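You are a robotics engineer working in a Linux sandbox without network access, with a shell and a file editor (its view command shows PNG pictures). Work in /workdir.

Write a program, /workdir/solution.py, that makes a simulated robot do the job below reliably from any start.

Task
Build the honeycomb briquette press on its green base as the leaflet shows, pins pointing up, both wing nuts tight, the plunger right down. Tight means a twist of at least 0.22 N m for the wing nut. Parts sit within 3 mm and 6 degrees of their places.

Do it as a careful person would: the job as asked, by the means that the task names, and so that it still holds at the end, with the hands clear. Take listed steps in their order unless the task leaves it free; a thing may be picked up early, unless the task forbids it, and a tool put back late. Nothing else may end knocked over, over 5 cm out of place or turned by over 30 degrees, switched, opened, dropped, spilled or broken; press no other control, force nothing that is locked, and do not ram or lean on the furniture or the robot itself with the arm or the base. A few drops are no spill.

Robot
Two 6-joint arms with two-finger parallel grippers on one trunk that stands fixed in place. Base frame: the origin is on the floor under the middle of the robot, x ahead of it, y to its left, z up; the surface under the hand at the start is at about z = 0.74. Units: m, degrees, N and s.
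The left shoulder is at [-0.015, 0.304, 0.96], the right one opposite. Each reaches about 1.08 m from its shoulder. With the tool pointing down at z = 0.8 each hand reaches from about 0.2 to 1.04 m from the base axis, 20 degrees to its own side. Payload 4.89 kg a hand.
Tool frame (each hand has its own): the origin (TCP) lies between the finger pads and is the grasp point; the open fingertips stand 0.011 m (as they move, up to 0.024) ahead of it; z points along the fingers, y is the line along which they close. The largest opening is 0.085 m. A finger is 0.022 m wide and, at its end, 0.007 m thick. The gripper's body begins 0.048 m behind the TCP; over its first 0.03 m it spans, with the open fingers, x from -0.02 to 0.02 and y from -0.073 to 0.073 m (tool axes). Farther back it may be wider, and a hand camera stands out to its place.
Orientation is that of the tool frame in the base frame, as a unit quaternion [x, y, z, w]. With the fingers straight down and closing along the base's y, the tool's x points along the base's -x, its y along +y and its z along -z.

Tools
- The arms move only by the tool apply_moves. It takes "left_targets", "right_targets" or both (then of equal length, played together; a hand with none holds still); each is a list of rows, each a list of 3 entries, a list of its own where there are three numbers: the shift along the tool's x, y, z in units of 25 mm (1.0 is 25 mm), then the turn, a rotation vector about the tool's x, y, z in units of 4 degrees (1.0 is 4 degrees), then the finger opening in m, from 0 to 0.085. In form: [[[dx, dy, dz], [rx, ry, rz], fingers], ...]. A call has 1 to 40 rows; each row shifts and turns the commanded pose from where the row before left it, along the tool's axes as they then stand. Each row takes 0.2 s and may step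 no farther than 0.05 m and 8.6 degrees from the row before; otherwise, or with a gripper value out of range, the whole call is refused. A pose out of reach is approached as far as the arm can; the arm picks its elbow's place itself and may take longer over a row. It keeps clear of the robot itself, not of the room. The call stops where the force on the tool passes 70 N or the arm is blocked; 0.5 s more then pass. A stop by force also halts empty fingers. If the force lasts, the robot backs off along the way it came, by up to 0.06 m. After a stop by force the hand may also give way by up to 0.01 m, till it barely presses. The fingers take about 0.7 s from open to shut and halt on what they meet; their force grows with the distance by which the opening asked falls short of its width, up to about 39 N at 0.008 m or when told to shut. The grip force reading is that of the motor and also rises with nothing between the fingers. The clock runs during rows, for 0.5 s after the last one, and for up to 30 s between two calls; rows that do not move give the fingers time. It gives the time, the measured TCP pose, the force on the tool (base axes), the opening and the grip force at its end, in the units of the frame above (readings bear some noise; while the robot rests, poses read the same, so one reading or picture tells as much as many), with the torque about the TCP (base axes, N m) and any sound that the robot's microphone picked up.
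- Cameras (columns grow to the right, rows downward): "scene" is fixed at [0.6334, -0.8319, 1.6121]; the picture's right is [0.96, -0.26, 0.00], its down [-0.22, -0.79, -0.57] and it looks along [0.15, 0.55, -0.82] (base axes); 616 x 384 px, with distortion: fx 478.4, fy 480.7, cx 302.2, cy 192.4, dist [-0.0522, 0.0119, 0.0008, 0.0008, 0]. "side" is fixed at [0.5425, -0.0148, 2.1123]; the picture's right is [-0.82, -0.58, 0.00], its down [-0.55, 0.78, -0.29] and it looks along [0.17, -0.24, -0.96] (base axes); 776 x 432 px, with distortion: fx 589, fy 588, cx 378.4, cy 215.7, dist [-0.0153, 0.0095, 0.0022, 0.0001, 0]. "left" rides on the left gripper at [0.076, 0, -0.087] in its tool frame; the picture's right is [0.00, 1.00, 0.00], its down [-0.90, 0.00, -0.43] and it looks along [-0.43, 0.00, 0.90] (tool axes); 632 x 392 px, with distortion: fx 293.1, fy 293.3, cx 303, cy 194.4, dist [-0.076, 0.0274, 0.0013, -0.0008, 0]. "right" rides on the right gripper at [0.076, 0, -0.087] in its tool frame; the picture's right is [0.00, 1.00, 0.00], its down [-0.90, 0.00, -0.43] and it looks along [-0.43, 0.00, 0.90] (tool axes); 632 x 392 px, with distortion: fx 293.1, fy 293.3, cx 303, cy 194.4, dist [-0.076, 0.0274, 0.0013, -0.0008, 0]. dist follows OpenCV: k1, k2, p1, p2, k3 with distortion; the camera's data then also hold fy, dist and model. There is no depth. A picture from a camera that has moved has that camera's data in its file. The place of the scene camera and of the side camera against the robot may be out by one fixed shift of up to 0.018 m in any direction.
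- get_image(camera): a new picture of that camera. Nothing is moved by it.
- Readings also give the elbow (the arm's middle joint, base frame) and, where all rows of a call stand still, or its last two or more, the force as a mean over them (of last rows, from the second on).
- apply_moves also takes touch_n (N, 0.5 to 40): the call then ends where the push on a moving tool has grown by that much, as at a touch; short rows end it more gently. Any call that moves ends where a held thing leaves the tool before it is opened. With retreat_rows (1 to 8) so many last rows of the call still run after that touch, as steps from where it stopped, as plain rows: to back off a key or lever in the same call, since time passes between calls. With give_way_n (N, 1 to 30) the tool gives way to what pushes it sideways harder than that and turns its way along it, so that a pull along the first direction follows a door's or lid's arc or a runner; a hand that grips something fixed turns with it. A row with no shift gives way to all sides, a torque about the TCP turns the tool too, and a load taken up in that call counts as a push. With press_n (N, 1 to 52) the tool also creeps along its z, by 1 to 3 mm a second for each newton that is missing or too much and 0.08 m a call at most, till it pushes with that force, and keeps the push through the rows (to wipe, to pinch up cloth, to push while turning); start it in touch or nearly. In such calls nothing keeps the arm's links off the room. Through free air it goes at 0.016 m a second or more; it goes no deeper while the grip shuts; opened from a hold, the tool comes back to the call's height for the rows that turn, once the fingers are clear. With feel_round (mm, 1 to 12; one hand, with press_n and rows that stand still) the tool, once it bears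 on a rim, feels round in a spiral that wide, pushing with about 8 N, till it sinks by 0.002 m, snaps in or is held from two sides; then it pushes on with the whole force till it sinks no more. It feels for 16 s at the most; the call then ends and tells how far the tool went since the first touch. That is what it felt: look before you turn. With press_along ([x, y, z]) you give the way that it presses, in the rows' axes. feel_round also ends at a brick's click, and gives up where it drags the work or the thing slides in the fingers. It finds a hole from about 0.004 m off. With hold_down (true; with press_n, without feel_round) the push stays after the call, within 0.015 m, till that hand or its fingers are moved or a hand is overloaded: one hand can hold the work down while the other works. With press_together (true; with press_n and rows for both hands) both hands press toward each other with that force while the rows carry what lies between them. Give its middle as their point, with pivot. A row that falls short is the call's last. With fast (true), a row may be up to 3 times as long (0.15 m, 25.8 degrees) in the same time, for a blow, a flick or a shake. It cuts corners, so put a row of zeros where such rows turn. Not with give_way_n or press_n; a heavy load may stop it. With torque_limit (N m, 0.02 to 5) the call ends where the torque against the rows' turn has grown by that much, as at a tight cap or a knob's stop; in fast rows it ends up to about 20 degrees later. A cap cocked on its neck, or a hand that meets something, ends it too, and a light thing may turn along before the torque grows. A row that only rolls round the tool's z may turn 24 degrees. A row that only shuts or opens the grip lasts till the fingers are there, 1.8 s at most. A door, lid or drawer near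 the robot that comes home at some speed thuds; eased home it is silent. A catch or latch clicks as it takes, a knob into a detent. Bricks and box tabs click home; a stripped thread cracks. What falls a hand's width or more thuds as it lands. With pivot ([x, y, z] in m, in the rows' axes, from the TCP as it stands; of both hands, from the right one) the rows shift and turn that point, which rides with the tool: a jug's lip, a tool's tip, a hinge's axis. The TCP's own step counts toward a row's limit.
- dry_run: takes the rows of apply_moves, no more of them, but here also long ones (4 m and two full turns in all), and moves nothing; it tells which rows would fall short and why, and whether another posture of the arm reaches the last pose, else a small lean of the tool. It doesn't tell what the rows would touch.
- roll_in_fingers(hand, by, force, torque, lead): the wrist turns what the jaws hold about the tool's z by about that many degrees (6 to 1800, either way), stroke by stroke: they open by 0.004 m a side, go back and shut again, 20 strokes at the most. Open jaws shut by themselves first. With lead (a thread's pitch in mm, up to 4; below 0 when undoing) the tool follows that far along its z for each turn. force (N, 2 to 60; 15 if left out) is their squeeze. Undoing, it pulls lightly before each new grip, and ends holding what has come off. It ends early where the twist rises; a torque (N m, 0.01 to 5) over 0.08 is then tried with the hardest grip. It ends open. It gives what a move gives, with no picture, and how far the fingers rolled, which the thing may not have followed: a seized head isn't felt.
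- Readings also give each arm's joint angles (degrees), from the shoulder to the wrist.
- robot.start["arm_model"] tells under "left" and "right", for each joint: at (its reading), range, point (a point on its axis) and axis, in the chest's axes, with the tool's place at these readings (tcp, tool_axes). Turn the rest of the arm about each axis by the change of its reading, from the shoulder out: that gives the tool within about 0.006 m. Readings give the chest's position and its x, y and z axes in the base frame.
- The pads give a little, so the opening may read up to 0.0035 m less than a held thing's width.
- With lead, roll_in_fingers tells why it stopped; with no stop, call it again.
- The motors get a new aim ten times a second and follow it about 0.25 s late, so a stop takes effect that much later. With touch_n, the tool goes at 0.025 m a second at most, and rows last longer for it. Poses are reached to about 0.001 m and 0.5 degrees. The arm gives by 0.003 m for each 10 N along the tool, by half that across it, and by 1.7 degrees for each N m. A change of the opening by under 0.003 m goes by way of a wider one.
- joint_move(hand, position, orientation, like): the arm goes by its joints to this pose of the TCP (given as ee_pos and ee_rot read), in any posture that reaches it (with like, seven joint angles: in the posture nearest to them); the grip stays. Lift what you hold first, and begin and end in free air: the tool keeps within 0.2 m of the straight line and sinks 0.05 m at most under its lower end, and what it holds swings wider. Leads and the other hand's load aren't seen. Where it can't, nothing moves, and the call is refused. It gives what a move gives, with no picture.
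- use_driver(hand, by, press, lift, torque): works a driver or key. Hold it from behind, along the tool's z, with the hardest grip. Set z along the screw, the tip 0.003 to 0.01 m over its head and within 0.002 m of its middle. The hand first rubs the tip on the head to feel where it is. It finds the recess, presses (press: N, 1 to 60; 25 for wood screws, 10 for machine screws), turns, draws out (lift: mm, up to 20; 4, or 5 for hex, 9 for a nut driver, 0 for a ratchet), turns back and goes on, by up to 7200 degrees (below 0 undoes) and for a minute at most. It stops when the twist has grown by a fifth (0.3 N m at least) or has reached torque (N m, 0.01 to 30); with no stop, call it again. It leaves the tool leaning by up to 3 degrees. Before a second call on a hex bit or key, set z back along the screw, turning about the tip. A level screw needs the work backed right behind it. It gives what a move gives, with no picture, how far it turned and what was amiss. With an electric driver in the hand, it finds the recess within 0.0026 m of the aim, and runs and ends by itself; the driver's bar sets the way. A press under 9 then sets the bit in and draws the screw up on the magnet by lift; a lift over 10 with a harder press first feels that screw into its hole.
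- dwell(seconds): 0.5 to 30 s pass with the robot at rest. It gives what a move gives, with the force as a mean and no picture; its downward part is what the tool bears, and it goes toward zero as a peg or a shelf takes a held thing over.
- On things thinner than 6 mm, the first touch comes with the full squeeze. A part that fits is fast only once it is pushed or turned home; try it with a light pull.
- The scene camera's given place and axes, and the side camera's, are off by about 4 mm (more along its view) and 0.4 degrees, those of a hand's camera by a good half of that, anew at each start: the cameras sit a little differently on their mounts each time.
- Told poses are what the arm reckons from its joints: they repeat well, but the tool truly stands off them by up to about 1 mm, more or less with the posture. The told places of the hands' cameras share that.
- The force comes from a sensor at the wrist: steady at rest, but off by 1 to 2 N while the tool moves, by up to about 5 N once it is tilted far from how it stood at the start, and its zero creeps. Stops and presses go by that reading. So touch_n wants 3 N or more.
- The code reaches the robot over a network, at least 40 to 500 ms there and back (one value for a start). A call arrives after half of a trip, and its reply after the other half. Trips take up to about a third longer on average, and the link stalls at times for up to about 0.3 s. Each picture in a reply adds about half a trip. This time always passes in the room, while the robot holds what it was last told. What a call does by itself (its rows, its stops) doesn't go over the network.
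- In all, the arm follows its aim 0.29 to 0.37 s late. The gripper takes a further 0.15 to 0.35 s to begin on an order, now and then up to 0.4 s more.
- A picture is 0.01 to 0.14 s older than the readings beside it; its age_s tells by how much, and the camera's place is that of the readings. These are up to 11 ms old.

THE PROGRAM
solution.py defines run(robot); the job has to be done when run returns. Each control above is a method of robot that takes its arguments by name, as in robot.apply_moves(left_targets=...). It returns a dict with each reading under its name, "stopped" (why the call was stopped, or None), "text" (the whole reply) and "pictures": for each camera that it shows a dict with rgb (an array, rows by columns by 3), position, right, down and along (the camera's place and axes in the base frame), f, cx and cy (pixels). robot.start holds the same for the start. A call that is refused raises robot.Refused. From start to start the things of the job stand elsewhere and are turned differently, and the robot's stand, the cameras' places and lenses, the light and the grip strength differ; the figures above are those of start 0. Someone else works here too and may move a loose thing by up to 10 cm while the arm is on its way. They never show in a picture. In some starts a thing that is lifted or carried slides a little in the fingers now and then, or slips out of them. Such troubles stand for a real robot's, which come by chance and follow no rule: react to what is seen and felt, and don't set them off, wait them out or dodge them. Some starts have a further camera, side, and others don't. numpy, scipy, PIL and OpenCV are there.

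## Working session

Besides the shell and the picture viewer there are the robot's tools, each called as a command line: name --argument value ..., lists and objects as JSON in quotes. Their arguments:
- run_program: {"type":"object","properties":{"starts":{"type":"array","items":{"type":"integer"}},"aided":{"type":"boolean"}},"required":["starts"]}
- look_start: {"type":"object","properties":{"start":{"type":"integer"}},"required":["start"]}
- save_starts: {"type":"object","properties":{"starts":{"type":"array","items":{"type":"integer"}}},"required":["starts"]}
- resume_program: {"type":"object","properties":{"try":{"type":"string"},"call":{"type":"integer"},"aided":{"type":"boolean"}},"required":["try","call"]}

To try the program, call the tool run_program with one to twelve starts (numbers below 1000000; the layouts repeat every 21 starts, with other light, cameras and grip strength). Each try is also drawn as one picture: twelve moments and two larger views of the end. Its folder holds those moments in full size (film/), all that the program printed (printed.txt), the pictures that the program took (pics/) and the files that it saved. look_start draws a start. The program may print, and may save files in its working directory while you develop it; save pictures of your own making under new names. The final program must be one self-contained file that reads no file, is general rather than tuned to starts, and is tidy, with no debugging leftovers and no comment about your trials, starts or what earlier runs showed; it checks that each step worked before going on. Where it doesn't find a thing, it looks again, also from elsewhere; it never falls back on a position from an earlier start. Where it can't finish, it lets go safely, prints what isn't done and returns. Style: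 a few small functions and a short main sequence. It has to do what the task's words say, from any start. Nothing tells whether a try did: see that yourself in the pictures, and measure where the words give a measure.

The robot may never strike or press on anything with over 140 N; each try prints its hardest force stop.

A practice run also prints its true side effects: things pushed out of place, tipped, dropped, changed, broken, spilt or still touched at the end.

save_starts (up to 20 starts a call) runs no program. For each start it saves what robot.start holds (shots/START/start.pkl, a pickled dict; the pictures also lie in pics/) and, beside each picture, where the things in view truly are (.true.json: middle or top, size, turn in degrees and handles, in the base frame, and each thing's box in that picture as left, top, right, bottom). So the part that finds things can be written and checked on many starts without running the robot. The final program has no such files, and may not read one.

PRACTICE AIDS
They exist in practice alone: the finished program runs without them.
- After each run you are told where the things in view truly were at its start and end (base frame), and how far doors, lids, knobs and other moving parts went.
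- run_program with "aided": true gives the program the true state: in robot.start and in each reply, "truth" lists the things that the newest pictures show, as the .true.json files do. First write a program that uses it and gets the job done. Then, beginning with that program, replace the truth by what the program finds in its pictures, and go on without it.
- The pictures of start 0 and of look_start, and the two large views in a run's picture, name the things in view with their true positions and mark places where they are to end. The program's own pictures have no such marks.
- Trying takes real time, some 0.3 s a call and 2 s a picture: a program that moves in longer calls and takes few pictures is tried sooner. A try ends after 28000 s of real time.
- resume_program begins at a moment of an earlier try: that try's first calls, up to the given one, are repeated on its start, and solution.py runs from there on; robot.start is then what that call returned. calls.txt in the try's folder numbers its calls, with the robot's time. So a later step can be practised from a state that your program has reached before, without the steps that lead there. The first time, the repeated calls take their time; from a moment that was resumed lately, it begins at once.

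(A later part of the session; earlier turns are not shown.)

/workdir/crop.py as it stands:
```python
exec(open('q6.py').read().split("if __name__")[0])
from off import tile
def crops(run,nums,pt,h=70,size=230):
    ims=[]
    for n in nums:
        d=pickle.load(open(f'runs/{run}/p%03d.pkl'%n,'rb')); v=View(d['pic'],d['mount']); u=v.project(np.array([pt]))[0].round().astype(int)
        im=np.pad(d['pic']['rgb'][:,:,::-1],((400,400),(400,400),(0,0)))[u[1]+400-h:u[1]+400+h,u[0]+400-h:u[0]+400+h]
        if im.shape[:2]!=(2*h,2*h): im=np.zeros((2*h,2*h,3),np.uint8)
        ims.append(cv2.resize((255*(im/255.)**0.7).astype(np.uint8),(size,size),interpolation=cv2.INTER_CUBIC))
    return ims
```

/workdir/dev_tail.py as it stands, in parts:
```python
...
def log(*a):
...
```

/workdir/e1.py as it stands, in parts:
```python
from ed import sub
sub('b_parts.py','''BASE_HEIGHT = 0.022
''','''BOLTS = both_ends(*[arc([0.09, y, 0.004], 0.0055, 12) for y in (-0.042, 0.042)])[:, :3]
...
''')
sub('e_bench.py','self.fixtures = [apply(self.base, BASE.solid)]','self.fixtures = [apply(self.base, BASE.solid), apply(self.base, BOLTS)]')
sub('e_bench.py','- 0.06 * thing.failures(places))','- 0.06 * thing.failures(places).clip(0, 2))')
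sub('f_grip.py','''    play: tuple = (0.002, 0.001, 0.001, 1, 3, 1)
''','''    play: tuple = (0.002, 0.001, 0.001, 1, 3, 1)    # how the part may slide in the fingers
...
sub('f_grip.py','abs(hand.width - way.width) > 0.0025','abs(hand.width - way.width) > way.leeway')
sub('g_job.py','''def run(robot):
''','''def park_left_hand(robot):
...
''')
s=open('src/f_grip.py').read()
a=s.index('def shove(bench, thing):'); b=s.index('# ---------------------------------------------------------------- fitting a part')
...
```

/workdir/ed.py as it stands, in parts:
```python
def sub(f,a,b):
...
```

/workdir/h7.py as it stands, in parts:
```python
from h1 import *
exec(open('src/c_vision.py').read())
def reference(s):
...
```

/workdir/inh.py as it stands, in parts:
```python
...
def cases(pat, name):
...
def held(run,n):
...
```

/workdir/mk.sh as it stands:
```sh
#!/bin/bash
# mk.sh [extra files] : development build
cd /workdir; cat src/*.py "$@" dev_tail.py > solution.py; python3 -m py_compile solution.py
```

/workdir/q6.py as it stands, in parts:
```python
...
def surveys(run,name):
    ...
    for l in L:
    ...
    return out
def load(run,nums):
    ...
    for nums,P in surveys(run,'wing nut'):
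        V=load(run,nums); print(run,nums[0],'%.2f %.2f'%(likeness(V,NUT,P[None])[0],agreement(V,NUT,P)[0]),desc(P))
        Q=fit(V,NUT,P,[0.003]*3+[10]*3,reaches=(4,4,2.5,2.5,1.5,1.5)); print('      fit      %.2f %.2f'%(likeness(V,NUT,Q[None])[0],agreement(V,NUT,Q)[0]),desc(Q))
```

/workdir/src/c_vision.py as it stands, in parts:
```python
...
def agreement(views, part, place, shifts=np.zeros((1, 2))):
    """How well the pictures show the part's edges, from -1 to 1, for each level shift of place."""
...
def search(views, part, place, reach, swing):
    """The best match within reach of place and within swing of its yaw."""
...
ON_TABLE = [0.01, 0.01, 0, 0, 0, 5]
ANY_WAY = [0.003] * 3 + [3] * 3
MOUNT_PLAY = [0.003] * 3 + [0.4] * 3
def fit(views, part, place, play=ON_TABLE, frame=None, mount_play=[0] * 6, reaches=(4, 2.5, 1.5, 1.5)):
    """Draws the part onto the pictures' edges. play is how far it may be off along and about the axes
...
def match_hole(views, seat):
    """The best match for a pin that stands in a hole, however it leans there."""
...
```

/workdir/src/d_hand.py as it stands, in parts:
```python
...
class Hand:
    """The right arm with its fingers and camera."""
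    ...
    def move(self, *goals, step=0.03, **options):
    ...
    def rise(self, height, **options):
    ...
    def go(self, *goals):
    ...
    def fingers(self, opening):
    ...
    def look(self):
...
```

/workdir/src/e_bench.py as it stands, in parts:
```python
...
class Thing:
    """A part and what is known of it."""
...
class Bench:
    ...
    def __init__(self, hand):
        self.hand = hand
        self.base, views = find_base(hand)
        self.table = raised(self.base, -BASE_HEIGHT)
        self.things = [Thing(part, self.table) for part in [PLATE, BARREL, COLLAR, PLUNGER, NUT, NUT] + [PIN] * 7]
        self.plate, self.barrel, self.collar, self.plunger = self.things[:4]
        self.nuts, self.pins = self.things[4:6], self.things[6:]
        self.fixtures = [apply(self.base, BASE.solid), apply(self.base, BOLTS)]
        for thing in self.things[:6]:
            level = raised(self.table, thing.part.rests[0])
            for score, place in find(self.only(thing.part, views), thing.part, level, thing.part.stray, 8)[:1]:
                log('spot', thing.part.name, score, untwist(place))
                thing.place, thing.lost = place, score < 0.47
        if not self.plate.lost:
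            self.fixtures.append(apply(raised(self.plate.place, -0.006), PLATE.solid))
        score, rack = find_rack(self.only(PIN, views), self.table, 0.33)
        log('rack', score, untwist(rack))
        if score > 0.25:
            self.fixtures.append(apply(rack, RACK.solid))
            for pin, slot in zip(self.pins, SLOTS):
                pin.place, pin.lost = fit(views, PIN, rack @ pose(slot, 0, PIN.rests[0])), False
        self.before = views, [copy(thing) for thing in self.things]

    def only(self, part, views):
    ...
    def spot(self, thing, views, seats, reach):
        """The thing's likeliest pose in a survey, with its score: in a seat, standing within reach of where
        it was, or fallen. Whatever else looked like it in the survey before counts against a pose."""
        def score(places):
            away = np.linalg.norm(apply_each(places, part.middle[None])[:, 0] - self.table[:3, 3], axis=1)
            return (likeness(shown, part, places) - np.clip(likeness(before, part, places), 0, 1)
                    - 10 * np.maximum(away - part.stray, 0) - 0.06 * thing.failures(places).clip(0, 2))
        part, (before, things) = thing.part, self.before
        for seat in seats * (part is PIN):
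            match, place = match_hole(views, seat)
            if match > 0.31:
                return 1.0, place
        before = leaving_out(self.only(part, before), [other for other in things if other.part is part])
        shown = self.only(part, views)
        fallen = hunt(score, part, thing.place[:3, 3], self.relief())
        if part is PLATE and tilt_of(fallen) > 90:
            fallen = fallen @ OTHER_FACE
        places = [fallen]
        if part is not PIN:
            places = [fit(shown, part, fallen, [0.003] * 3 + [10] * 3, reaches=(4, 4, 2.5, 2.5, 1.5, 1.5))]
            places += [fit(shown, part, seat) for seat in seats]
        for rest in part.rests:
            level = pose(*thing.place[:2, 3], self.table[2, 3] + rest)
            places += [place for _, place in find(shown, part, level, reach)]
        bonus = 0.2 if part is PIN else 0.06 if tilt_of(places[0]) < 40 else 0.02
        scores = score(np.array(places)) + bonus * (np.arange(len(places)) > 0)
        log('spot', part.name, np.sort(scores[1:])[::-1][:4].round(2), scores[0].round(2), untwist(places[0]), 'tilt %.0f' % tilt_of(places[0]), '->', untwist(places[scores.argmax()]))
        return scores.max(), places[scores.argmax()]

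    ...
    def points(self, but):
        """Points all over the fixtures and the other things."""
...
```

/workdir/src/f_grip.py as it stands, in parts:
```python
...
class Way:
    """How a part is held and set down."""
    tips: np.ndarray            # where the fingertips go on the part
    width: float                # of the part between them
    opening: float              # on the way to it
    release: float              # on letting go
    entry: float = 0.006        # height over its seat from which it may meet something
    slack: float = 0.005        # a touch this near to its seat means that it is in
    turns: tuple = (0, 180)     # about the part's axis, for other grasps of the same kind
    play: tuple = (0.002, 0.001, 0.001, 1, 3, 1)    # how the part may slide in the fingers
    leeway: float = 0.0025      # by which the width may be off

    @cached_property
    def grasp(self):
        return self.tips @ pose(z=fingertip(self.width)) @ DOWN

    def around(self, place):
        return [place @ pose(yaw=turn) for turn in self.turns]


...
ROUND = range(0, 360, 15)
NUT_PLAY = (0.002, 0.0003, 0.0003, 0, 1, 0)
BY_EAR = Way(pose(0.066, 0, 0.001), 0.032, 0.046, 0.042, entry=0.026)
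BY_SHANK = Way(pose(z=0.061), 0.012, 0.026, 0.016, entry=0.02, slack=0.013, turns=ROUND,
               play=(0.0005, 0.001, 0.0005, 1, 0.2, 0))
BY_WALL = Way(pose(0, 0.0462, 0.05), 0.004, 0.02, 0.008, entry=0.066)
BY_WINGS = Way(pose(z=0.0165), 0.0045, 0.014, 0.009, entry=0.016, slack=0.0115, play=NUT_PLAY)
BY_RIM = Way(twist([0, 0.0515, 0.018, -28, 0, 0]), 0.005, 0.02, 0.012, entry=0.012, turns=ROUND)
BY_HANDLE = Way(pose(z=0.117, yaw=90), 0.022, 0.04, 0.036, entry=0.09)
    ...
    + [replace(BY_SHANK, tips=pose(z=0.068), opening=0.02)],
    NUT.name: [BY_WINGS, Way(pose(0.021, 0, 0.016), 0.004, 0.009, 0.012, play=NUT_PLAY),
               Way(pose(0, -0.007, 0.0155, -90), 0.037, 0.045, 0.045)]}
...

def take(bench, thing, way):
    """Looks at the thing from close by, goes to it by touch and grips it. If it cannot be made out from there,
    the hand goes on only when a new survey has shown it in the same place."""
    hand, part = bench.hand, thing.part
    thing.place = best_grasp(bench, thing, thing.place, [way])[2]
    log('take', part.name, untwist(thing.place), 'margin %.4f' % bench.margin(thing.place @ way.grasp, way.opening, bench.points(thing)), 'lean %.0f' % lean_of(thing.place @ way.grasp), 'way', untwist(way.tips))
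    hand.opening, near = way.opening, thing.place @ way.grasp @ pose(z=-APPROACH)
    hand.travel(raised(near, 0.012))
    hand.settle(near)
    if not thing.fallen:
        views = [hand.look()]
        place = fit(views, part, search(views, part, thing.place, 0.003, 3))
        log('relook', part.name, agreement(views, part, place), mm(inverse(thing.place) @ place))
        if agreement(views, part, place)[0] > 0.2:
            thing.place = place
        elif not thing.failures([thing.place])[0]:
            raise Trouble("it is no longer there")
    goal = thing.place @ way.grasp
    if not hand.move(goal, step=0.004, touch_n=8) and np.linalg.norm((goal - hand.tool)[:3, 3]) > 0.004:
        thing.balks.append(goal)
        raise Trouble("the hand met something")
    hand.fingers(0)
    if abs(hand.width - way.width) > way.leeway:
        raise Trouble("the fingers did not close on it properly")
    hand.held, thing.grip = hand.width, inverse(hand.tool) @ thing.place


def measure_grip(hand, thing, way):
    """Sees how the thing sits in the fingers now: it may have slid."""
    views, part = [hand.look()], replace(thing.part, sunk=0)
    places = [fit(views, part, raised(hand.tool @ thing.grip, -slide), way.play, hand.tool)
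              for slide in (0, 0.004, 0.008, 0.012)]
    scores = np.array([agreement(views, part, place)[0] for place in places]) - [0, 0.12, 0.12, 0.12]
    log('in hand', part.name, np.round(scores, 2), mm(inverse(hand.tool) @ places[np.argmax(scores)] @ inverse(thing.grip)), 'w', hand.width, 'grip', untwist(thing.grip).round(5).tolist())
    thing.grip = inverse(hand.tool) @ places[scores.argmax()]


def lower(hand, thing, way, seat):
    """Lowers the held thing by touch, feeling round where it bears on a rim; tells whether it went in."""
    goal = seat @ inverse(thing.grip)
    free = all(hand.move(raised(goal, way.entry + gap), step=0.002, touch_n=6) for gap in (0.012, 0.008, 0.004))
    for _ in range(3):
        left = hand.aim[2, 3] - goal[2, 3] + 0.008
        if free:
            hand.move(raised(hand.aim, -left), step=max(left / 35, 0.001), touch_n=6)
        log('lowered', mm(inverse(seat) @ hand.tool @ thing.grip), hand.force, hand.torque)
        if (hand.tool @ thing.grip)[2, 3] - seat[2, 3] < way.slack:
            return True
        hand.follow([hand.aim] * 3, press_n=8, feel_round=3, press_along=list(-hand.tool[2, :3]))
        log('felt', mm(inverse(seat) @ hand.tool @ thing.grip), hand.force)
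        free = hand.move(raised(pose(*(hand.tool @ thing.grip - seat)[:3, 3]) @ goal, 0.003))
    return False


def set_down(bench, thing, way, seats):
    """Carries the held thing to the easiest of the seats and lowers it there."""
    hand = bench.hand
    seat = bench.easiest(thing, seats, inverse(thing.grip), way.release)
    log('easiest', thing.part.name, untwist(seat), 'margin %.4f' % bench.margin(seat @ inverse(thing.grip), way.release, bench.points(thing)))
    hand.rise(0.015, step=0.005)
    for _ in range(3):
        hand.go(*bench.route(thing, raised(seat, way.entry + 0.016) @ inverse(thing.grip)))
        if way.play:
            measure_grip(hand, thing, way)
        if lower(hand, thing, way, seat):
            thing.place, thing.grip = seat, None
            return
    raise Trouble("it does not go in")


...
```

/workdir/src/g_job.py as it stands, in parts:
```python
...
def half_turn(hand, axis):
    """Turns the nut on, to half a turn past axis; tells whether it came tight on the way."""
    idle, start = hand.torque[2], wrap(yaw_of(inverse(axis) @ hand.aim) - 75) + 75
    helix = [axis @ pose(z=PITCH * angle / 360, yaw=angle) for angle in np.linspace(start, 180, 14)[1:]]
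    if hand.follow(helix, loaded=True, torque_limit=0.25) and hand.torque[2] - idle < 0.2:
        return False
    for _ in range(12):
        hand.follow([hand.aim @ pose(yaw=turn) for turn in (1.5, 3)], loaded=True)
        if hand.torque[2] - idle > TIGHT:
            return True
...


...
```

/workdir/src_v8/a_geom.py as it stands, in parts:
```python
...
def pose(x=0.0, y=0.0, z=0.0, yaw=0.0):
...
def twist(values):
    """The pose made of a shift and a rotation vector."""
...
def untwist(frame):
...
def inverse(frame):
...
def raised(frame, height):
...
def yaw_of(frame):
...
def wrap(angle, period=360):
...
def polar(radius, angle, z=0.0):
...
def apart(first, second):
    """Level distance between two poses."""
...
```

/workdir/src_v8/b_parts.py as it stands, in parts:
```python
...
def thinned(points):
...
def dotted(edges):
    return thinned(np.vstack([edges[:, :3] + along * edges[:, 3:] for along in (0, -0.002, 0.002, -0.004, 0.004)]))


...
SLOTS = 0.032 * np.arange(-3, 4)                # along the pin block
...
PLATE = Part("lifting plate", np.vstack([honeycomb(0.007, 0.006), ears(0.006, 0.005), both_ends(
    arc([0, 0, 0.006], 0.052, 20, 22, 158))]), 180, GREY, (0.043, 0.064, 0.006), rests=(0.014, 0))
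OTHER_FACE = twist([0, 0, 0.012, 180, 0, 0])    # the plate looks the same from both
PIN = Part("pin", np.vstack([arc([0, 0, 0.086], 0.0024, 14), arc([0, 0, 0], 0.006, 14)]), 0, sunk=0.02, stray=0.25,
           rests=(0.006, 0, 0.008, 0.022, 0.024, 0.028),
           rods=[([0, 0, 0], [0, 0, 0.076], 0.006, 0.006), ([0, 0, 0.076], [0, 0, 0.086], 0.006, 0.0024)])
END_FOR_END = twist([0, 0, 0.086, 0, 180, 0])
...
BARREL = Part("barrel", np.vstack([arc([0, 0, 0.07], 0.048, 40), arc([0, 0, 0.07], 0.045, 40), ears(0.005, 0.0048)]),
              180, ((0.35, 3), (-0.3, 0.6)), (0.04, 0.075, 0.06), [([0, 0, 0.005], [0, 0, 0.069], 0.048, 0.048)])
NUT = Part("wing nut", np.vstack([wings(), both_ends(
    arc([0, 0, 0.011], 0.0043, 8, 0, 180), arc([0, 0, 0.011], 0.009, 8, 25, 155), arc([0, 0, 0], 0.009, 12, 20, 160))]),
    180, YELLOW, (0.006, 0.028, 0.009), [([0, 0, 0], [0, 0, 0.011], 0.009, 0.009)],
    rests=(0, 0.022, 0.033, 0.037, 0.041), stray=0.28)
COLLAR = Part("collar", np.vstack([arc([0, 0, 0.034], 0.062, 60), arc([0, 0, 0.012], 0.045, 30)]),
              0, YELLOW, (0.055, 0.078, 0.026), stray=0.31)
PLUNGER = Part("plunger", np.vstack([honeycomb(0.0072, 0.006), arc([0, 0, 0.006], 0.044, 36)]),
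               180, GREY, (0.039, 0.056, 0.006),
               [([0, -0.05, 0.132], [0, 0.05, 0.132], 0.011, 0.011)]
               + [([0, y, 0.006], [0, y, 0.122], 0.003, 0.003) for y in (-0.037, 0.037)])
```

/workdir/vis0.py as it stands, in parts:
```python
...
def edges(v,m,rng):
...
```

View /workdir/v/a.png

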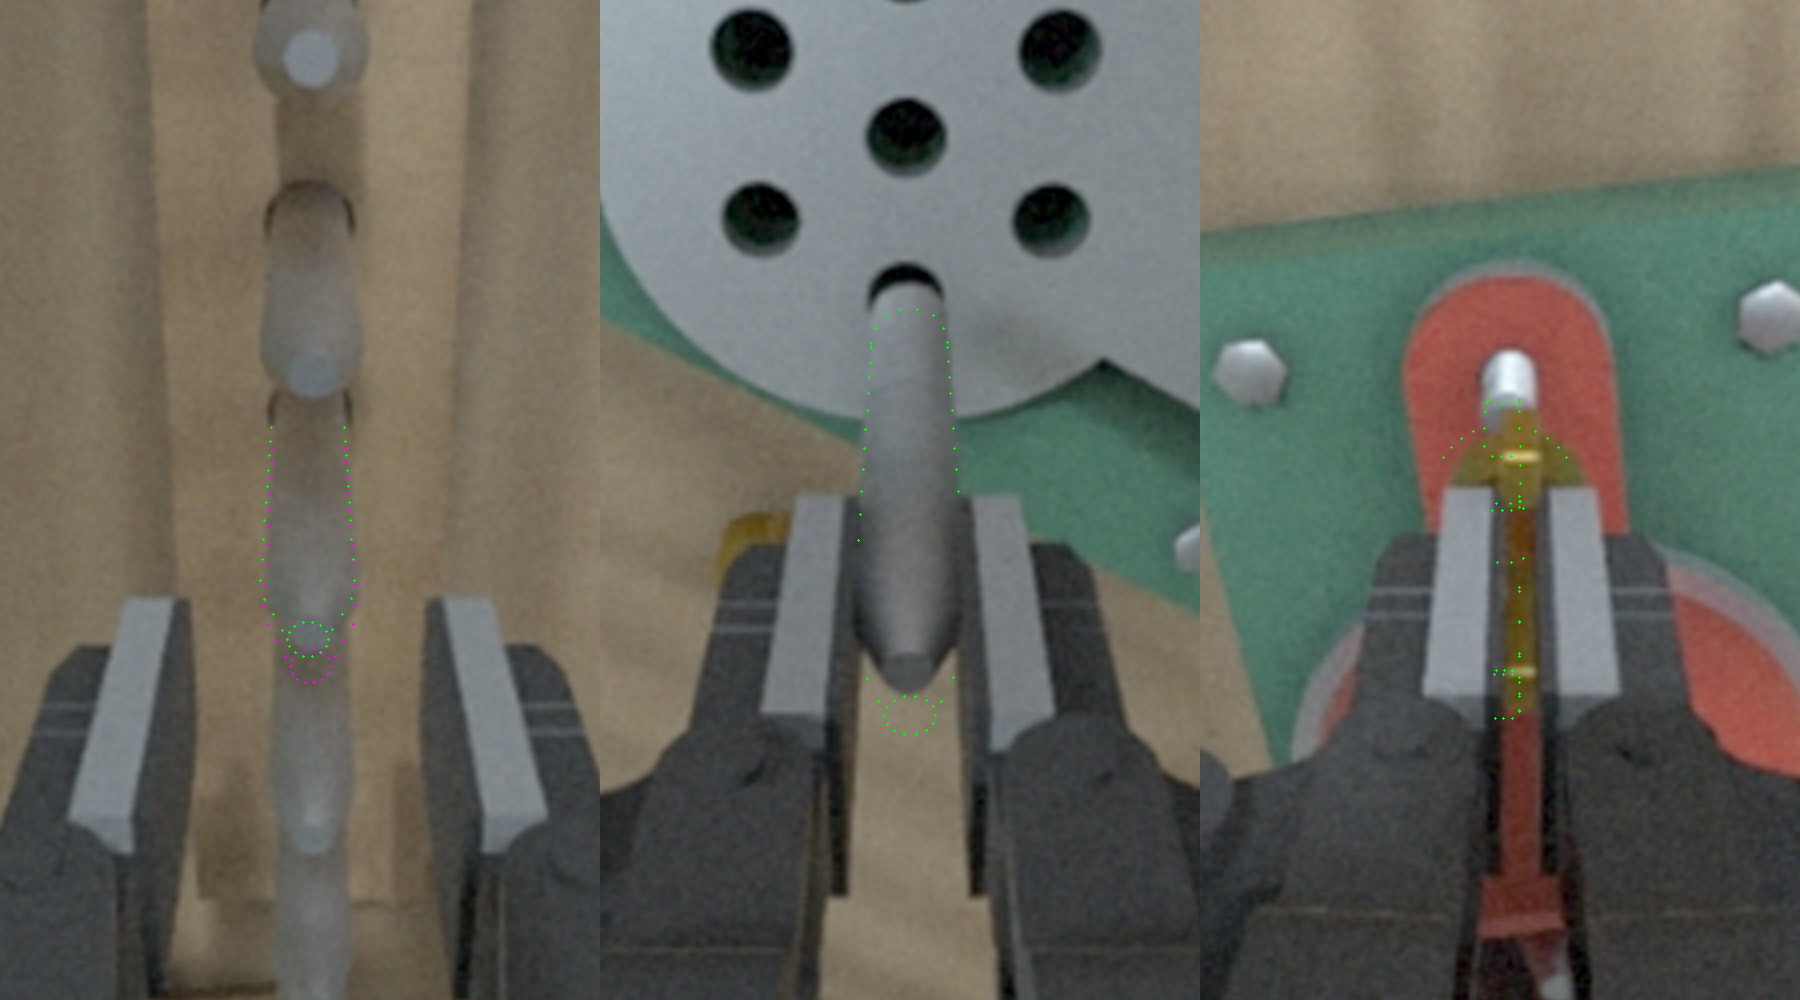

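```bash
cd /workdir && cat > inh4.py <<'EOF'
exec(open('inh.py').read().split("if __name__")[0])
def mm(T):
    d = untwist(T); return '[%.1f %.1f %.1f | %.1f %.1f %.1f]' % (*(d[:3] * 1e3), *d[3:])
rows=[]
for f in sorted(glob.glob('runs/02[0-6]*/log.txt')):
    L=open(f).read().split('\n'); run=f.split('/')[1]
    for i,l in enumerate(L):
        if l.startswith('relook pin'):
            s,dx,dy=[float(x) for x in re.findall(r'-?\d+\.\d*',l)[:3]]
            nx=[x for x in L[i+1:i+22] if x.startswith(('in hand','lowered','TROUBLE'))]
            if len(nx)>=2 and nx[0].startswith('in hand') and nx[1].startswith('lowered'):
                a=[float(x) for x in re.findall(r'-?\d+\.\d*',nx[0])[:7]]; b=[float(x) for x in re.findall(r'-?\d+\.\d*',nx[1])[:3]]
                rows.append((run,int(L[i-1].split()[0][1:]),s,dx,dy,*a,b[2]))
import numpy as np
A=np.array([r[2:] for r in rows]); print(len(A),'dx',np.percentile(A[:,1],[1,5,25,50,75,95,99]),'dy',np.percentile(A[:,2],[1,5,50,95,99]),'score',np.percentile(A[:,0],[1,5,25,50]))
print('in hand score',np.percentile(A[:,3],[1,5,25,50,95]), 'final z',np.percentile(A[:,-1],[0,1,5,25,50,75,95,99,100]))
for r in rows:
    if abs(r[3]-np.median(A[:,1]))>1.6 or abs(r[-1])>1.6 or r[5]<0.25: print(r)
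EOF
python3 inh4.py
```

```text
214 dx [-1.    -0.835 -0.4    0.     0.3    0.8    1.587] dy [-0.587 -0.3    0.3    1.     1.3  ] score [0.2308 0.2982 0.4259 0.4919]
in hand score [0.1813 0.29   0.38   0.44   0.5935] final z [-7.3   -0.6   -0.4   -0.175  0.     0.2    0.5    7.429 13.5  ]
('020_start26', 133, 0.4798, -0.1, -0.1, 0.15, 0.24, 0.27, 0.13, -0.1, -0.2, 8.0, 1.6)
('022_start28', 79, 0.3906, -0.2, -0.0, 0.18, 0.12, 0.14, 0.24, -0.3, -0.4, 11.8, 0.0)
('024_start31', 174, 0.2113, 3.2, 0.3, 0.17, 0.23, 0.23, 0.19, -0.2, -0.1, 7.9, -7.3)
('026_start33', 182, 0.6145, -0.0, 0.1, 0.42, 0.2, 0.22, 0.34, 0.2, -0.5, 0.2, 13.5)
('026_start34', 114, 0.4265, 0.1, 0.1, 0.19, 0.19, 0.17, 0.1, 0.2, -0.2, 0.1, 9.1)
('026_start35', 83, 0.3753, 3.8, 0.3, 0.21, 0.3, 0.2, 0.33, 0.0, 0.1, 12.0, 8.3)
```

```bash
cd /workdir && cp -r src src_v9 && python3 - <<'EOF'
from ed import sub
sub('b_parts.py','''    return thinned(np.vstack([edges[:, :3] + along * edges[:, 3:] for along in (0, -0.002, 0.002, -0.004, 0.004)]))
''','''    points = np.vstack([edges[:, :3] + along * edges[:, 3:] for along in (0, -0.002, 0.002, -0.004, 0.004)])
    return thinned(points[points[:, 2] > -1e-6])
''')
sub('f_grip.py','''    play: tuple = (0.002, 0.001, 0.001, 1, 3, 1)    # how the part may slide in the fingers
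''','''    play: tuple = (0.002, 0.001, 0.001, 1, 3, 1.5)  # how the part may shift and turn in the fingers
    slide: float = 0.012        # how far it is looked for below that
''')
sub('f_grip.py','''play=(0.0005, 0.001, 0.0005, 1, 0.2, 0))''','''play=(0.0005, 0.0005, 0.0005, 0.5, 0.2, 0), slide=0)''')
sub('f_grip.py','''entry=0.016, slack=0.0115, play=NUT_PLAY)''','''entry=0.016, slack=0.0115, play=NUT_PLAY, slide=0.004)''')
sub('f_grip.py','''0.009, 0.012, play=NUT_PLAY),''','''0.009, 0.012, play=NUT_PLAY, slide=0),''')
EOF
cat > inh5.py <<'EOF'
import sys
exec(open('inh.py').read().split("if __name__")[0])
def mm(T):
    d = untwist(T); return '[%.1f %.1f %.1f | %.1f %.1f %.1f]' % (*(d[:3] * 1e3), *d[3:])
name=sys.argv[1]
part,way={'pin':(PIN,BY_SHANK),'wing':(NUT,BY_WINGS),'barrel':(BARREL,BY_WALL),'lifting':(PLATE,BY_EAR),'collar':(COLLAR,BY_RIM),'plunger':(PLUNGER,BY_HANDLE)}[name]
part=replace(part,sunk=0); out=[]
for run,n,grip,l,nxt in cases(sys.argv[2],name):
    v,tool,d=held(run,n)
    if abs(d['w']-way.width)>0.004: continue
    g=pose(y=-(grip@way.tips)[1,3])@grip if name!='collar' else grip
    if name=='barrel' and abs((grip@way.tips)[1,3])>0.02: g=grip
    t0=time.time()
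    rng=np.random.default_rng(0)
    guesses=[tool@g]+[raised(tool@twist(rng.normal(0,way.play))@g,-s) for s in np.linspace(0,way.slide,20)]
    P=[fit([v],part,p,way.play,tool,reaches=(6,4,2.5,1.5,1.5)) for p in guesses]
    S=np.array([agreement([v],part,p)[0] for p in P]); k=np.argmax(S-0.1*(np.arange(len(S))>0))
    old=[float(x) for x in re.findall(r'-?\d+\.\d*',l)]
    D=untwist(inverse(tool)@P[k]@inverse(g))
    out.append([max(old[:4]),S[k],*D[:3]*1e3,*D[3:]])
    if k or S[k]<max(old[:4])-0.05 or S[k]<0.2 or len(sys.argv)>3: print(run[:11],n,l[9+len(name):],'-> k',k,'%.2f %.2f'%(S[0],S[k]),mm(inverse(tool)@P[k]@inverse(g)),nxt[8:25],'%.1fs'%(time.time()-t0))
out=np.array(out); print(name,len(out),'mean',out.mean(0).round(2),'sd',out.std(0).round(2))
EOF
sed -i '1a import time' inh5.py; export OMP_NUM_THREADS=1; (python3 inh5.py pin '02[056]*' > o1.txt; python3 inh5.py collar '02[0-6]*' >> o1.txt ) & (python3 inh5.py wing '02[0-6]*'; python3 inh5.py barrel '02[0-6]*';  python3 inh5.py lifting '02[0-6]*'; python3 inh5.py plunger '02[0-6]*') > o2.txt; wait; cat o1.txt o2.txt
```

```text
020_start26 138 [0.15 0.24 0.27 0.13] [-0.1 -0.2 8.0 | -0.3 -0.1 0.0] -> k 12 0.17 0.34 [0.9 -0.0 0.4 | -0.4 0.0 0.0] [-0.0 0.6 1.6 | 0 0.2s
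020_start27 138 [0.55 0.33 0.31 0.33] [0.2 0.5 0.3 | 0.4 -0.0 -0.0] -> k 0 0.50 0.50 [0.2 0.4 0.3 | -0.1 -0.0 -0.0] [0.1 0.1 -0.2 | - 0.2s
026_start34 119 [0.19 0.19 0.17 0.1 ] [0.2 -0.2 0.1 | 0.2 0.0 -0.0] -> k 20 0.19 0.32 [0.7 -0.3 0.9 | 0.2 0.2 -0.0] [0.1 0.3 9.1 | 0. 0.2s
026_start35 88 [0.21 0.3  0.2  0.33] [0.0 0.1 12.0 | -0.2 -0.0 0.0] -> k 0 0.21 0.21 [0.1 0.3 0.0 | -0.3 0.0 -0.0] [0.6 0.6 8.3 | 0. 0.2s
pin 129 mean [ 0.45  0.45 -0.02  0.11  0.04  0.01 -0.04 -0.  ] sd [0.09 0.09 0.26 0.23 0.22 0.2  0.03 0.  ]
collar 22 mean [ 0.71  0.72 -0.56 -0.22  0.6  -0.6  -0.22 -0.35] sd [0.03 0.03 0.38 0.42 0.17 0.24 0.24 0.27]
020_start25 228 nut [0.31 0.06 0.03 0.03] [-0.5 0.4 0.0 | -0.0 -0.3 0.0] -> k 3 0.31 0.47 [-7.3 0.2 -0.0 | -0.0 -0.9 0.0] [0.3 0.6 7.6 | -0 0.2s
020_start26 344 nut [0.46 0.29 0.22 0.17] [0.3 -0.1 0.0 | 0.0 -0.2 0.0] -> k 0 0.41 0.41 [0.8 0.1 0.0 | 0.0 -0.7 0.0] [-0.0 -0.1 7.4 |  0.2s
020_start27 292 nut [0.3  0.25 0.02 0.12] [0.5 -0.0 0.0 | -0.0 -0.2 -0.0] -> k 16 0.23 0.35 [-1.5 0.6 3.0 | 0.0 -0.1 -0.0] [-0.4 0.6 7.3 | 0 0.2s
021_start25 381 nut [0.28 0.04 0.13 0.03] [0.2 0.4 0.0 | -0.0 -0.3 -0.0] -> k 18 0.28 0.42 [-2.5 0.0 3.8 | 0.0 -0.9 -0.0] [-0.4 0.2 7.5 | - 0.2s
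024_start31 707 nut [ 0.26 -0.16  0.07  0.03] [0.1 0.1 0.0 | 0.0 -0.3 0.0] -> k 18 0.25 0.43 [-1.8 -0.1 3.8 | 0.0 -1.4 -0.0] [0.3 0.4 7.5 | -0 0.2s
025_start31 539 nut [ 0.36  0.22 -0.    0.11] [0.6 -0.4 -0.0 | -0.0 -0.1 -0.0] -> k 18 0.37 0.47 [-0.9 -0.3 3.8 | -0.0 -0.8 -0.0] [0.4 -0.1 7.6 | 0 0.2s
026_start33 433 nut [ 0.33  0.   -0.    0.06] [0.2 0.1 -0.0 | -0.0 -0.4 0.0] -> k 14 0.11 0.51 [-1.9 0.9 2.7 | -0.0 -0.9 -0.0] [-0.4 -0.7 7.4 |  0.2s
026_start33 490 nut [-0.11 -0.29 -0.23 -0.1 ] [0.3 -0.1 12.0 | -0.0 -0.0 0.0] -> k 14 0.20 0.33 [-1.1 0.8 2.8 | -0.0 -0.8 0.0] [0.3 -0.5 5.1 | - 0.2s
026_start38 248 nut [ 0.22 -0.08 -0.01 -0.04] [0.1 0.3 0.0 | -0.0 -0.1 -0.0] -> k 19 0.21 0.40 [-2.7 0.5 3.7 | -0.0 -0.1 -0.0] [-0.1 0.2 17.0 |  0.2s
026_start38 308 nut [0.28 0.23 0.1  0.08] [0.6 0.0 0.0 | -0.0 -0.0 0.0] -> k 16 0.26 0.39 [-1.7 0.8 3.0 | -0.0 -0.2 0.0] [-1.3 -0.4 7.5 |  0.2s
wing 65 mean [ 0.42  0.45 -0.2   0.13  0.42  0.   -0.24 -0.  ] sd [0.13 0.09 1.2  0.27 1.1  0.   0.4  0.  ]
020_start26 222 [0.48 0.56 0.66 0.47] [-0.0 0.5 6.5 | -0.6 0.2 0.2] -> k 11 0.59 0.78 [-0.0 0.6 6.4 | -0.7 0.2 0.2] [0.1 -0.9 -0.5 |  0.2s
020_start27 205 [0.76 0.55 0.38 0.26] [-0.6 0.6 0.3 | -0.6 -0.2 1.0] -> k 2 0.46 0.77 [-0.3 1.3 -0.2 | -0.9 -0.3 0.8] [0.4 -0.2 19.6 |  0.2s
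021_start25 256 [0.38 0.28 0.33 0.27] [-0.3 0.1 -0.0 | 0.5 -0.0 -0.8] -> k 11 0.42 0.74 [-2.3 0.6 5.0 | -0.3 0.5 2.3] [-0.2 -0.9 24.9 | 0.2s
021_start26 273 [0.32 0.25 0.4  0.23] [0.3 0.4 7.5 | -1.2 0.3 -1.1] -> k 17 0.35 0.77 [-2.1 0.4 7.0 | -1.4 0.6 2.0] [0.3 0.5 18.9 | - 0.2s
021_start26 287 [0.35 0.21 0.18 0.07] [0.0 0.2 -0.2 | -0.4 -0.7 -0.5] -> k 15 0.33 0.47 [-3.6 0.7 8.8 | 0.9 -4.5 3.5] [-0.4 -0.2 19.0 | 0.2s
022_start31 311 [0.76 0.44 0.27 0.19] [0.8 -0.5 0.6 | -0.8 0.2 -0.5] -> k 0 0.69 0.69 [0.4 0.6 -0.7 | -0.0 -0.2 0.2] [1.0 -0.6 1.7 | 0 0.2s
025_start31 220 [0.75 0.54 0.36 0.26] [0.2 -0.0 0.5 | -0.7 0.2 0.7] -> k 0 0.67 0.67 [0.2 0.9 -1.0 | 0.1 -0.4 1.1] [-0.2 -0.6 3.8 |  0.2s
026_start33 246 [0.3  0.2  0.36 0.31] [-0.2 0.9 7.6 | -0.9 -0.2 -0.8] -> k 16 0.34 0.75 [-3.0 1.4 7.4 | -1.0 0.2 2.7] [0.5 -0.7 19.1 |  0.2s
026_start33 260 [0.36 0.19 0.15 0.04] [-0.5 0.2 0.0 | 0.1 0.6 -0.5] -> k 4 0.41 0.51 [3.1 1.6 2.5 | 1.6 -4.6 -2.4] [0.3 -0.6 18.8 |  0.2s
026_start33 289 [0.36 0.28 0.22 0.1 ] [-0.0 0.1 0.3 | 0.6 -0.3 -0.4] -> k 15 0.36 0.56 [-3.8 0.2 8.8 | 0.4 -2.3 4.1] [0.1 -0.9 -0.3 |  0.2s
barrel 41 mean [ 0.65  0.71 -0.29  0.43  1.12 -0.47 -0.25  0.42] sd [0.17 0.13 1.28 0.52 2.69 0.55 1.13 1.23]
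lifting 33 mean [ 0.88  0.88  0.14  0.26 -0.04 -0.09 -0.38 -0.12] sd [0.01 0.01 0.5  0.37 0.41 0.18 0.47 0.26]
020_start23 514 [0.31 0.14 0.11 0.13] [0.2 0.4 -0.8 | 0.2 0.5 -0.2] -> k 2 0.35 0.68 [3.1 -0.1 -1.7 | -2.1 -2.4 -0.1] [2.0 -0.2 69.5 |  0.3s
026_start37 419 [ 0.06 -0.08 -0.11 -0.14] [0.1 -1.0 -0.2 | -0.0 0.4 0.8] -> k 3 0.08 0.20 [-4.9 -0.1 0.1 | -1.9 -2.4 -2.1] [1.3 0.0 -7.6 | - 0.3s
026_start37 494 [0.23 0.07 0.04 0.  ] [-0.0 0.6 -0.0 | -0.3 -0.5 0.6] -> k 3 0.23 0.38 [-4.8 -0.9 -0.1 | -2.0 0.4 -2.3] [0.5 -1.9 -7.4 |  0.3s
026_start37 569 [ 0.15 -0.05 -0.06 -0.07] [-0.0 -1.3 -0.2 | -0.0 -0.5 0.3] -> k 3 0.11 0.27 [-4.2 -0.8 -0.0 | -1.4 -0.4 1.6] [-1.7 -1.2 -7.9 | 0.3s
026_start38 410 [0.2  0.06 0.05 0.06] [-0.0 0.1 -0.0 | 0.3 0.4 0.4] -> k 1 0.22 0.68 [1.1 0.4 -0.7 | 0.4 -3.8 -0.2] [-0.5 -3.4 68.5 | 0.4s
plunger 54 mean [ 0.58  0.61  0.02 -0.01 -0.17 -0.16 -0.35  0.01] sd [0.17 0.13 1.23 0.45 0.59 0.69 0.78 0.58]
```

```bash
cd /workdir && grep -n -B24 "neither runs" runs/026_start33/log.txt | sed -E 's/ +/ /g' | cut -c1-200
```

```text
697- #531 picture
698-spot wing nut [0.5 0.48 0.43 0.41] 0.47 [ 0.7508 -0.4354 0.7806 1.8212 0.5933 -155.9534] tilt 1 -> [ 0.7505 -0.4355 0.7809 0. 0. 23.7123]
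699-take wing nut [ 0.7505 -0.4355 0.7809 -0. -0. -156.2877] margin 0.0098 lean 0 way [0. 0. 0.0165 0. 0. 0. ]
700- #532 apply 35 t1455.6 [0.7503, -0.4351, 0.8636] F [0.7, 0.1, 0.6] T [0.01, 0.06, 0.02] w 0.014 0.2 q6 144.0 
701- #533 apply 2 t1456.9 [0.7503, -0.4354, 0.8597] F [0.2, -0.7, 0.6] T [0.1, 0.02, 0.01] w 0.014 0.1 q6 144.0 
702- #534 apply 2 t1458.1 [0.7504, -0.435, 0.8556] F [-0.4, 0.1, 0.3] T [0.0, -0.06, 0.02] w 0.014 0.2 q6 144.0 
703- #535 apply 2 t1459.4 [0.7507, -0.435, 0.8516] F [0.5, -0.7, -0.2] T [0.11, 0.06, 0.03] w 0.014 0.1 q6 144.0 
704- #536 picture
705-relook wing nut [0.5208] [-0.0 1.0 0.0 | 0.0 0.0 -0.2]
706- #537 apply 9 {'touch_n': 8} t1462.5 [0.7505, -0.4365, 0.8211] F [-0.3, 0.4, 0.6] T [-0.05, -0.06, 0.02] w 0.014 0.1 q6 143.9 
707- #538 apply 2 t1464.3 [0.7505, -0.4365, 0.8211] F [0.9, 0.5, 0.5] T [-0.08, 0.09, -0.01] w 0.0045 35.3 q6 143.9 
708- #539 apply 13 {'torque_limit': 0.25} t1466.2 [0.7505, -0.4365, 0.8212] F [0.7, -0.3, 0.8] T [0.04, 0.04, -0.13] w 0.0045 34.7 q6 139.7 stopped in row 6 (right hand): the torque grew by the amount
709- #540 apply 2 t1467.5 [0.7505, -0.4365, 0.8211] F [0.4, -0.5, 0.0] T [0.08, 0.04, 0.07] w 0.0045 34.4 q6 142.5 
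710- #541 apply 2 t1468.8 [0.7505, -0.4365, 0.8211] F [0.3, -0.5, 0.1] T [0.07, 0.02, 0.03] w 0.0045 34.7 q6 145.4 
711- #542 apply 2 t1470.0 [0.7505, -0.4365, 0.8211] F [0.3, -0.1, 0.4] T [0.0, 0.0, 0.05] w 0.0045 34.2 q6 148.5 
712- #543 apply 2 t1471.3 [0.7505, -0.4364, 0.8211] F [0.7, -0.5, 0.4] T [0.06, 0.08, 0.05] w 0.0045 34.5 q6 151.5 
713- #544 apply 2 t1472.5 [0.7505, -0.4364, 0.8211] F [0.1, -0.1, 0.4] T [0.01, 0.01, 0.05] w 0.0045 35.0 q6 154.4 
714- #545 apply 2 t1473.7 [0.7505, -0.4364, 0.8211] F [-0.2, -0.4, 0.0] T [0.04, -0.06, 0.04] w 0.0045 34.4 q6 157.5 
715- #546 apply 2 t1475.0 [0.7505, -0.4364, 0.8211] F [0.0, 0.0, 0.8] T [0.01, -0.03, 0.03] w 0.0045 35.0 q6 160.5 
716- #547 apply 2 t1476.2 [0.7505, -0.4364, 0.8211] F [-0.2, -0.5, 0.5] T [0.08, -0.04, 0.03] w 0.0045 34.2 q6 163.4 
717- #548 apply 2 t1477.4 [0.7505, -0.4364, 0.8211] F [0.0, -0.3, 0.5] T [0.03, -0.02, 0.05] w 0.0045 34.6 q6 166.5 
718- #549 apply 2 t1478.7 [0.7505, -0.4363, 0.8211] F [-0.1, 0.0, 0.3] T [0.0, -0.02, 0.03] w 0.0045 35.2 q6 169.7 
719- #550 apply 2 t1480.0 [0.7505, -0.4363, 0.821] F [0.2, -0.5, 0.6] T [0.06, 0.02, 0.05] w 0.0045 34.6 q6 172.5 
720- #551 apply 2 t1481.2 [0.7505, -0.4364, 0.821] F [1.7, 2.2, 0.1] T [0.07, 0.08, 0.05] w 0.0045 34.3 q6 175.2 
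721:TROUBLE wing nut the nut neither runs freely nor comes tight
```

```bash
cd /workdir && cat > inh6.py <<'EOF'
exec(open('inh.py').read().split("if __name__")[0])
def mm(T):
    d = untwist(T); return '[%.1f %.1f]' % (*(d[:2] * 1e3),)
out=[]
for f in sorted(glob.glob('runs/02[0-6]*/log.txt')):
    L=open(f).read().split('\n'); run=f.split('/')[1]; P=None
    for i,l in enumerate(L):
        if l.startswith('take pin'): P=twist(np.array(l.split('[')[1].split(']')[0].split(),float))
        if l.startswith('relook pin'):
            n=int(L[i-1].split()[0][1:]); v,tool,d=held(run,n); V=[v]
            a=fit(V,PIN,P,[0.001,0.001,0,0,0,0]); b=fit(V,PIN,search(V,PIN,P,0.003,3))
            s0,sa,sb=[agreement(V,PIN,x)[0] for x in (P,a,b)]
            out.append([s0,sa,sb])
            if apart(a,b)>0.0008 or apart(a,P)>0.0016: print(run[:11],n,'%.2f %.2f %.2f'%(s0,sa,sb),mm(inverse(P)@a),mm(inverse(P)@b),'z %.3f'%P[2,3])
print(len(out),np.percentile(out,[1,5,50],axis=0))
EOF
OMP_NUM_THREADS=1 python3 inh6.py
```

```text
020_start20 167 0.47 0.55 0.58 [0.6 0.7] [-1.1 0.8] z 0.746
022_start31 256 0.19 0.20 0.23 [0.3 -0.1] [1.5 -0.2] z 0.746
024_start31 174 0.16 0.18 0.21 [0.4 0.4] [3.2 0.3] z 0.746
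025_start31 165 0.10 0.16 0.22 [0.1 1.0] [1.6 1.1] z 0.746
026_start34 165 0.49 0.55 0.54 [-0.1 -0.6] [1.3 -0.7] z 0.747
026_start35 83 0.33 0.41 0.37 [-0.9 0.5] [3.8 0.3] z 0.746
026_start35 484 0.08 0.09 0.17 [-0.1 0.1] [-0.2 -3.2] z 0.731
026_start35 571 0.21 0.25 0.25 [0.5 -0.3] [-1.2 -1.3] z 0.746
026_start35 664 -0.12 -0.12 -0.07 [-0.6 0.0] [-3.4 -4.5] z 0.750
227 [[0.0936 0.1666 0.2133]
 [0.1898 0.2768 0.2792]
 [0.4433 0.4904 0.4914]]
```

```bash
cd /workdir && python3 - <<'EOF'
from ed import sub
sub('f_grip.py','''entry=0.016, slack=0.0115, play=NUT_PLAY, slide=0.004)''','''entry=0.016, slack=0.013, play=NUT_PLAY, slide=0)''')
sub('f_grip.py','''    slide: float = 0.012        # how far it is looked for below that
''','''    slide: float = 0.012        # it is looked for this much lower in them too; small parts are left to the touch
''')
sub('f_grip.py','''        place = fit(views, part, search(views, part, thing.place, 0.003, 3))
''','''        place = (fit(views, part, thing.place, IN_ITS_HOLE) if part is PIN
                 else fit(views, part, search(views, part, thing.place, 0.003, 3)))
''')
sub('f_grip.py','''        if agreement(views, part, place)[0] > 0.2:
            thing.place = place''','''        if agreement(views, part, place)[0] > 0.15:
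            thing.place = place''')
sub('c_vision.py','''ANY_WAY =''','''IN_ITS_HOLE = [0.001, 0.001, 0, 0, 0, 0]
ANY_WAY =''')
sub('f_grip.py','''    hand.held, thing.grip = hand.width, inverse(hand.tool) @ thing.place
''','''    grip = inverse(hand.tool) @ thing.place
    hand.held, thing.grip = hand.width, pose(y=-(grip @ way.tips)[1, 3]) @ grip     # the fingers centre it
''')
s=open('src/f_grip.py').read()
a=s.index('def measure_grip'); b=s.index('def set_down')
s=s[:a]+'''def measure_grip(hand, thing, way):
    """Sees how the thing sits in the fingers now: it may have slid."""
    views, part, rng = [hand.look()], replace(thing.part, sunk=0), np.random.default_rng(0)
    guesses = [hand.tool] + [raised(hand.tool @ twist(rng.normal(0, way.play)), -slide)
                             for slide in np.arange(0, way.slide, 0.0002)]
    places = [fit(views, part, guess @ thing.grip, way.play, hand.tool, reaches=(6, 4, 2.5, 1.5, 1.5))
              for guess in guesses]
    scores = np.array([agreement(views, part, place)[0] for place in places]) - 0.04 * (np.arange(len(places)) > 0)
    log('in hand', part.name, np.round([scores[0], scores.max()], 2), mm(inverse(hand.tool) @ places[np.argmax(scores)] @ inverse(thing.grip)), 'w', hand.width, 'grip', untwist(thing.grip).round(5).tolist())
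    thing.grip = inverse(hand.tool) @ places[scores.argmax()]


def lower(hand, thing, way, seat):
    """Lowers the held thing by touch; tells whether it went in. Where it bears on a rim, it is lifted a little
    and tried further round a spiral, as rubbing it along would twist it in the fingers."""
    goal = seat @ inverse(thing.grip)
    all(hand.move(raised(goal, way.entry + gap), step=0.002, touch_n=6) for gap in (0.012, 0.008, 0.004))
    path = []
    for shift in [*SPIRAL, *SPIRAL]:
        left = hand.aim[2, 3] - goal[2, 3]
        path = [raised(hand.aim, 0.002), raised(pose(*shift) @ goal, left + 0.002)] if path else []
        path.append(raised(pose(*shift) @ goal, -0.008))
        hand.move(*path, step=max(left / 50, 0.001), touch_n=6)
        log('lowered', mm(inverse(seat) @ hand.tool @ thing.grip), hand.force, hand.torque)
        if (hand.tool @ thing.grip)[2, 3] - seat[2, 3] < way.slack:
            return True
    return False


'''+s[b:]
s=s.replace('''NUT_PLAY = (''','''SPIRAL = polar(0.0007 * np.sqrt(np.arange(15)), 137.5 * np.arange(15))
NUT_PLAY = (''')
open('src/f_grip.py','w').write(s)
sub('f_grip.py','''    try:
        take(bench, thing, way)
        if not finish or apart(thing.place, seats[0]) > 0.004:
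            set_down(bench, thing, way, seats)
''','''    there = finish and apart(thing.place, seats[0]) < 0.004
    if there:
        thing.place = max(way.around(thing.place), key=lambda place: place[:3, 0] @ seats[0][:3, 0])
    try:
        take(bench, thing, replace(way, turns=(0,)) if there else way)
        if not there:
            set_down(bench, thing, way, seats)
''')
sub('g_job.py','''wrap(yaw_of(inverse(axis) @ hand.aim) - 75) + 75''','''yaw_of(inverse(axis) @ hand.aim)''')
sub('b_parts.py','''stray=0.25,
           rests=(0.006, 0, 0.008, 0.022, 0.024, 0.028),
''','''stray=0.25,
           rests=(0.006, 0),
''')
sub('e_bench.py','''                pin.place, pin.lost = fit(views, PIN, rack @ pose(slot, 0, PIN.rests[0])), False
''','''                pin.place, pin.lost = fit(views, PIN, rack @ pose(slot, 0, PIN.rests[0])), False
        self.slots = [pin.place for pin in self.pins if not pin.lost]
''')
sub('e_bench.py','''        for seat in seats * (part is PIN):
            match, place = match_hole(views, seat)
''','''        slots = [slot for slot in self.slots if all(pin.lost or apart(pin.place, slot) > 0.01 for pin in self.pins)]
        for seat in (seats + slots) * (part is PIN):
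            match, place = match_hole(views, seat)
            log('hole', untwist(seat)[:2], '%.2f' % match)
''')
EOF
grep -h "no longer there" -A1 runs/0[12]*/log.txt | grep -c . ; for d in runs/0[12]*_start*; do grep -H "no longer there" $d/log.txt 2>/dev/null| head -1; done | sed 's/runs.//; s/.log.txt:TROUBLE//' | cut -c1-40 | paste - - -
```

```text
77
014_start17 collar it is no longer there	015_start13/log.txt:X it is no longer th	017_start2 pin it is no longer there
018_start2 pin it is no longer there	018_start4 pin it is no longer there	020_start22 wing nut it is no longer the
020_start24 wing nut it is no longer the	020_start26 plunger it is no longer ther	021_start26 plunger it is no longer ther
024_start29 wing nut it is no longer the	024_start31 wing nut it is no longer the	026_start33 barrel it is no longer there
026_start35 pin it is no longer there	026_start36 collar it is no longer there	
```

```bash
cd /workdir && cat > inh7.py <<'EOF'
exec(open('inh.py').read().split("if __name__")[0])
import sys
for run in sorted(x.split('/')[1] for x in glob.glob('runs/02[0-6]*')):
    L=open(f'runs/{run}/log.txt').read().split('\n')
    r=[l for l in L if l.startswith('rack')]
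    if not r: continue
    rack=twist(np.array(r[0].split('[')[1].split(']')[0].split(),float))
    S=surveys(run,'pin')
    if not S: continue
    pics=[int(re.match(r'  #(\d+)',l).group(1)) for l in L if re.match(r'  #\d+ picture',l)]
    i=next(i for i,l in enumerate(L) if l.startswith('review')); first=[int(re.match(r'  #(\d+)',l).group(1)) for l in L[:i] if re.match(r'  #\d+ picture',l)][-8:]
    V=load(run,first); slots=[fit(V,PIN,rack@pose(s,0,0.006)) for s in SLOTS]
    print(run,'full',np.round([match_hole(V,s)[0] for s in slots],2))
    for nums,P in (S[:1]+S[4:7] if run=='026_start35' else S[:1]):
        V=load(run,nums); print('           ',nums[0],np.round([match_hole(V,s)[0] for s in slots],2))
EOF
OMP_NUM_THREADS=1 python3 inh7.py
```

```text
022_start28 full [0.66 0.66 0.65 0.62 0.6  0.53 0.45]
            104 [ 0.66 -0.05 -0.04  0.59  0.59  0.52  0.46]
022_start29 full [0.64 0.62 0.58 0.58 0.48 0.42 0.38]
            87 [ 0.63  0.62 -0.09 -0.08  0.47  0.42  0.39]
022_start30 full [0.61 0.65 0.62 0.59 0.56 0.5  0.45]
            107 [ 0.61  0.02 -0.02  0.55  0.56  0.51  0.45]
022_start31 full [0.59 0.54 0.51 0.51 0.43 0.4  0.35]
            104 [ 0.58  0.53  0.53 -0.06 -0.06  0.44  0.35]Traceback (most recent call last):
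  File "/workdir/inh7.py", line 4, in <module>
    L=open(f'runs/{run}/log.txt').read().split('\n')
      ~~~~^^^^^^^^^^^^^^^^^^^^^^^
FileNotFoundError: [Errno 2] No such file or directory: 'runs/023_start30/log.txt'
```

```bash
cd /workdir && sed -i "s/glob.glob('runs\/02\[0-6\]\*')/glob.glob('runs\/026_start35')/" inh7.py && OMP_NUM_THREADS=1 python3 inh7.py; cat > x9.py <<'EOF'

def run(robot):
    h = Hand(robot)
    h.opening = 0
    h.mount = twist([-0.0001, 0.0015, -0.0049, -0.2569, 0.0967, 0.1185])
    seat = twist([0.8486, -0.3391, 0.7681, 0, 0, -135.1163])
    grip = twist([-0.00071, 0.00051, 0.14082, -126.99041, 127.43467, -0.20737])
    t = Thing(PLUNGER, seat, grip=grip)
    top = h.aim
    for x, y in [(0, 0), (0, 0), (1.5, 0), (-1.5, 0), (0, 1.5), (0, -1.5), (0, 0)]:
        measure_grip(h, t, BY_HANDLE)
        log('RESULT', x, y, lower(h, t, BY_HANDLE, pose(x / 1000, y / 1000) @ seat))
        h.rise(0.1, step=0.01)
        h.go(top)
EOF
./mk.sh x9.py
```

```text
026_start35 full [0.66 0.6  0.56 0.52 0.48 0.42 0.41]
            97 [ 0.68  0.6   0.56 -0.1   0.47  0.43  0.42]
            287 [ 0.66  0.61  0.5  -0.11 -0.06  0.42  0.43]
            303 [0.56 0.41 0.35 0.17 0.14 0.32 0.38]
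            319 [0.57 0.42 0.34 0.16 0.12 0.32 0.37]
```

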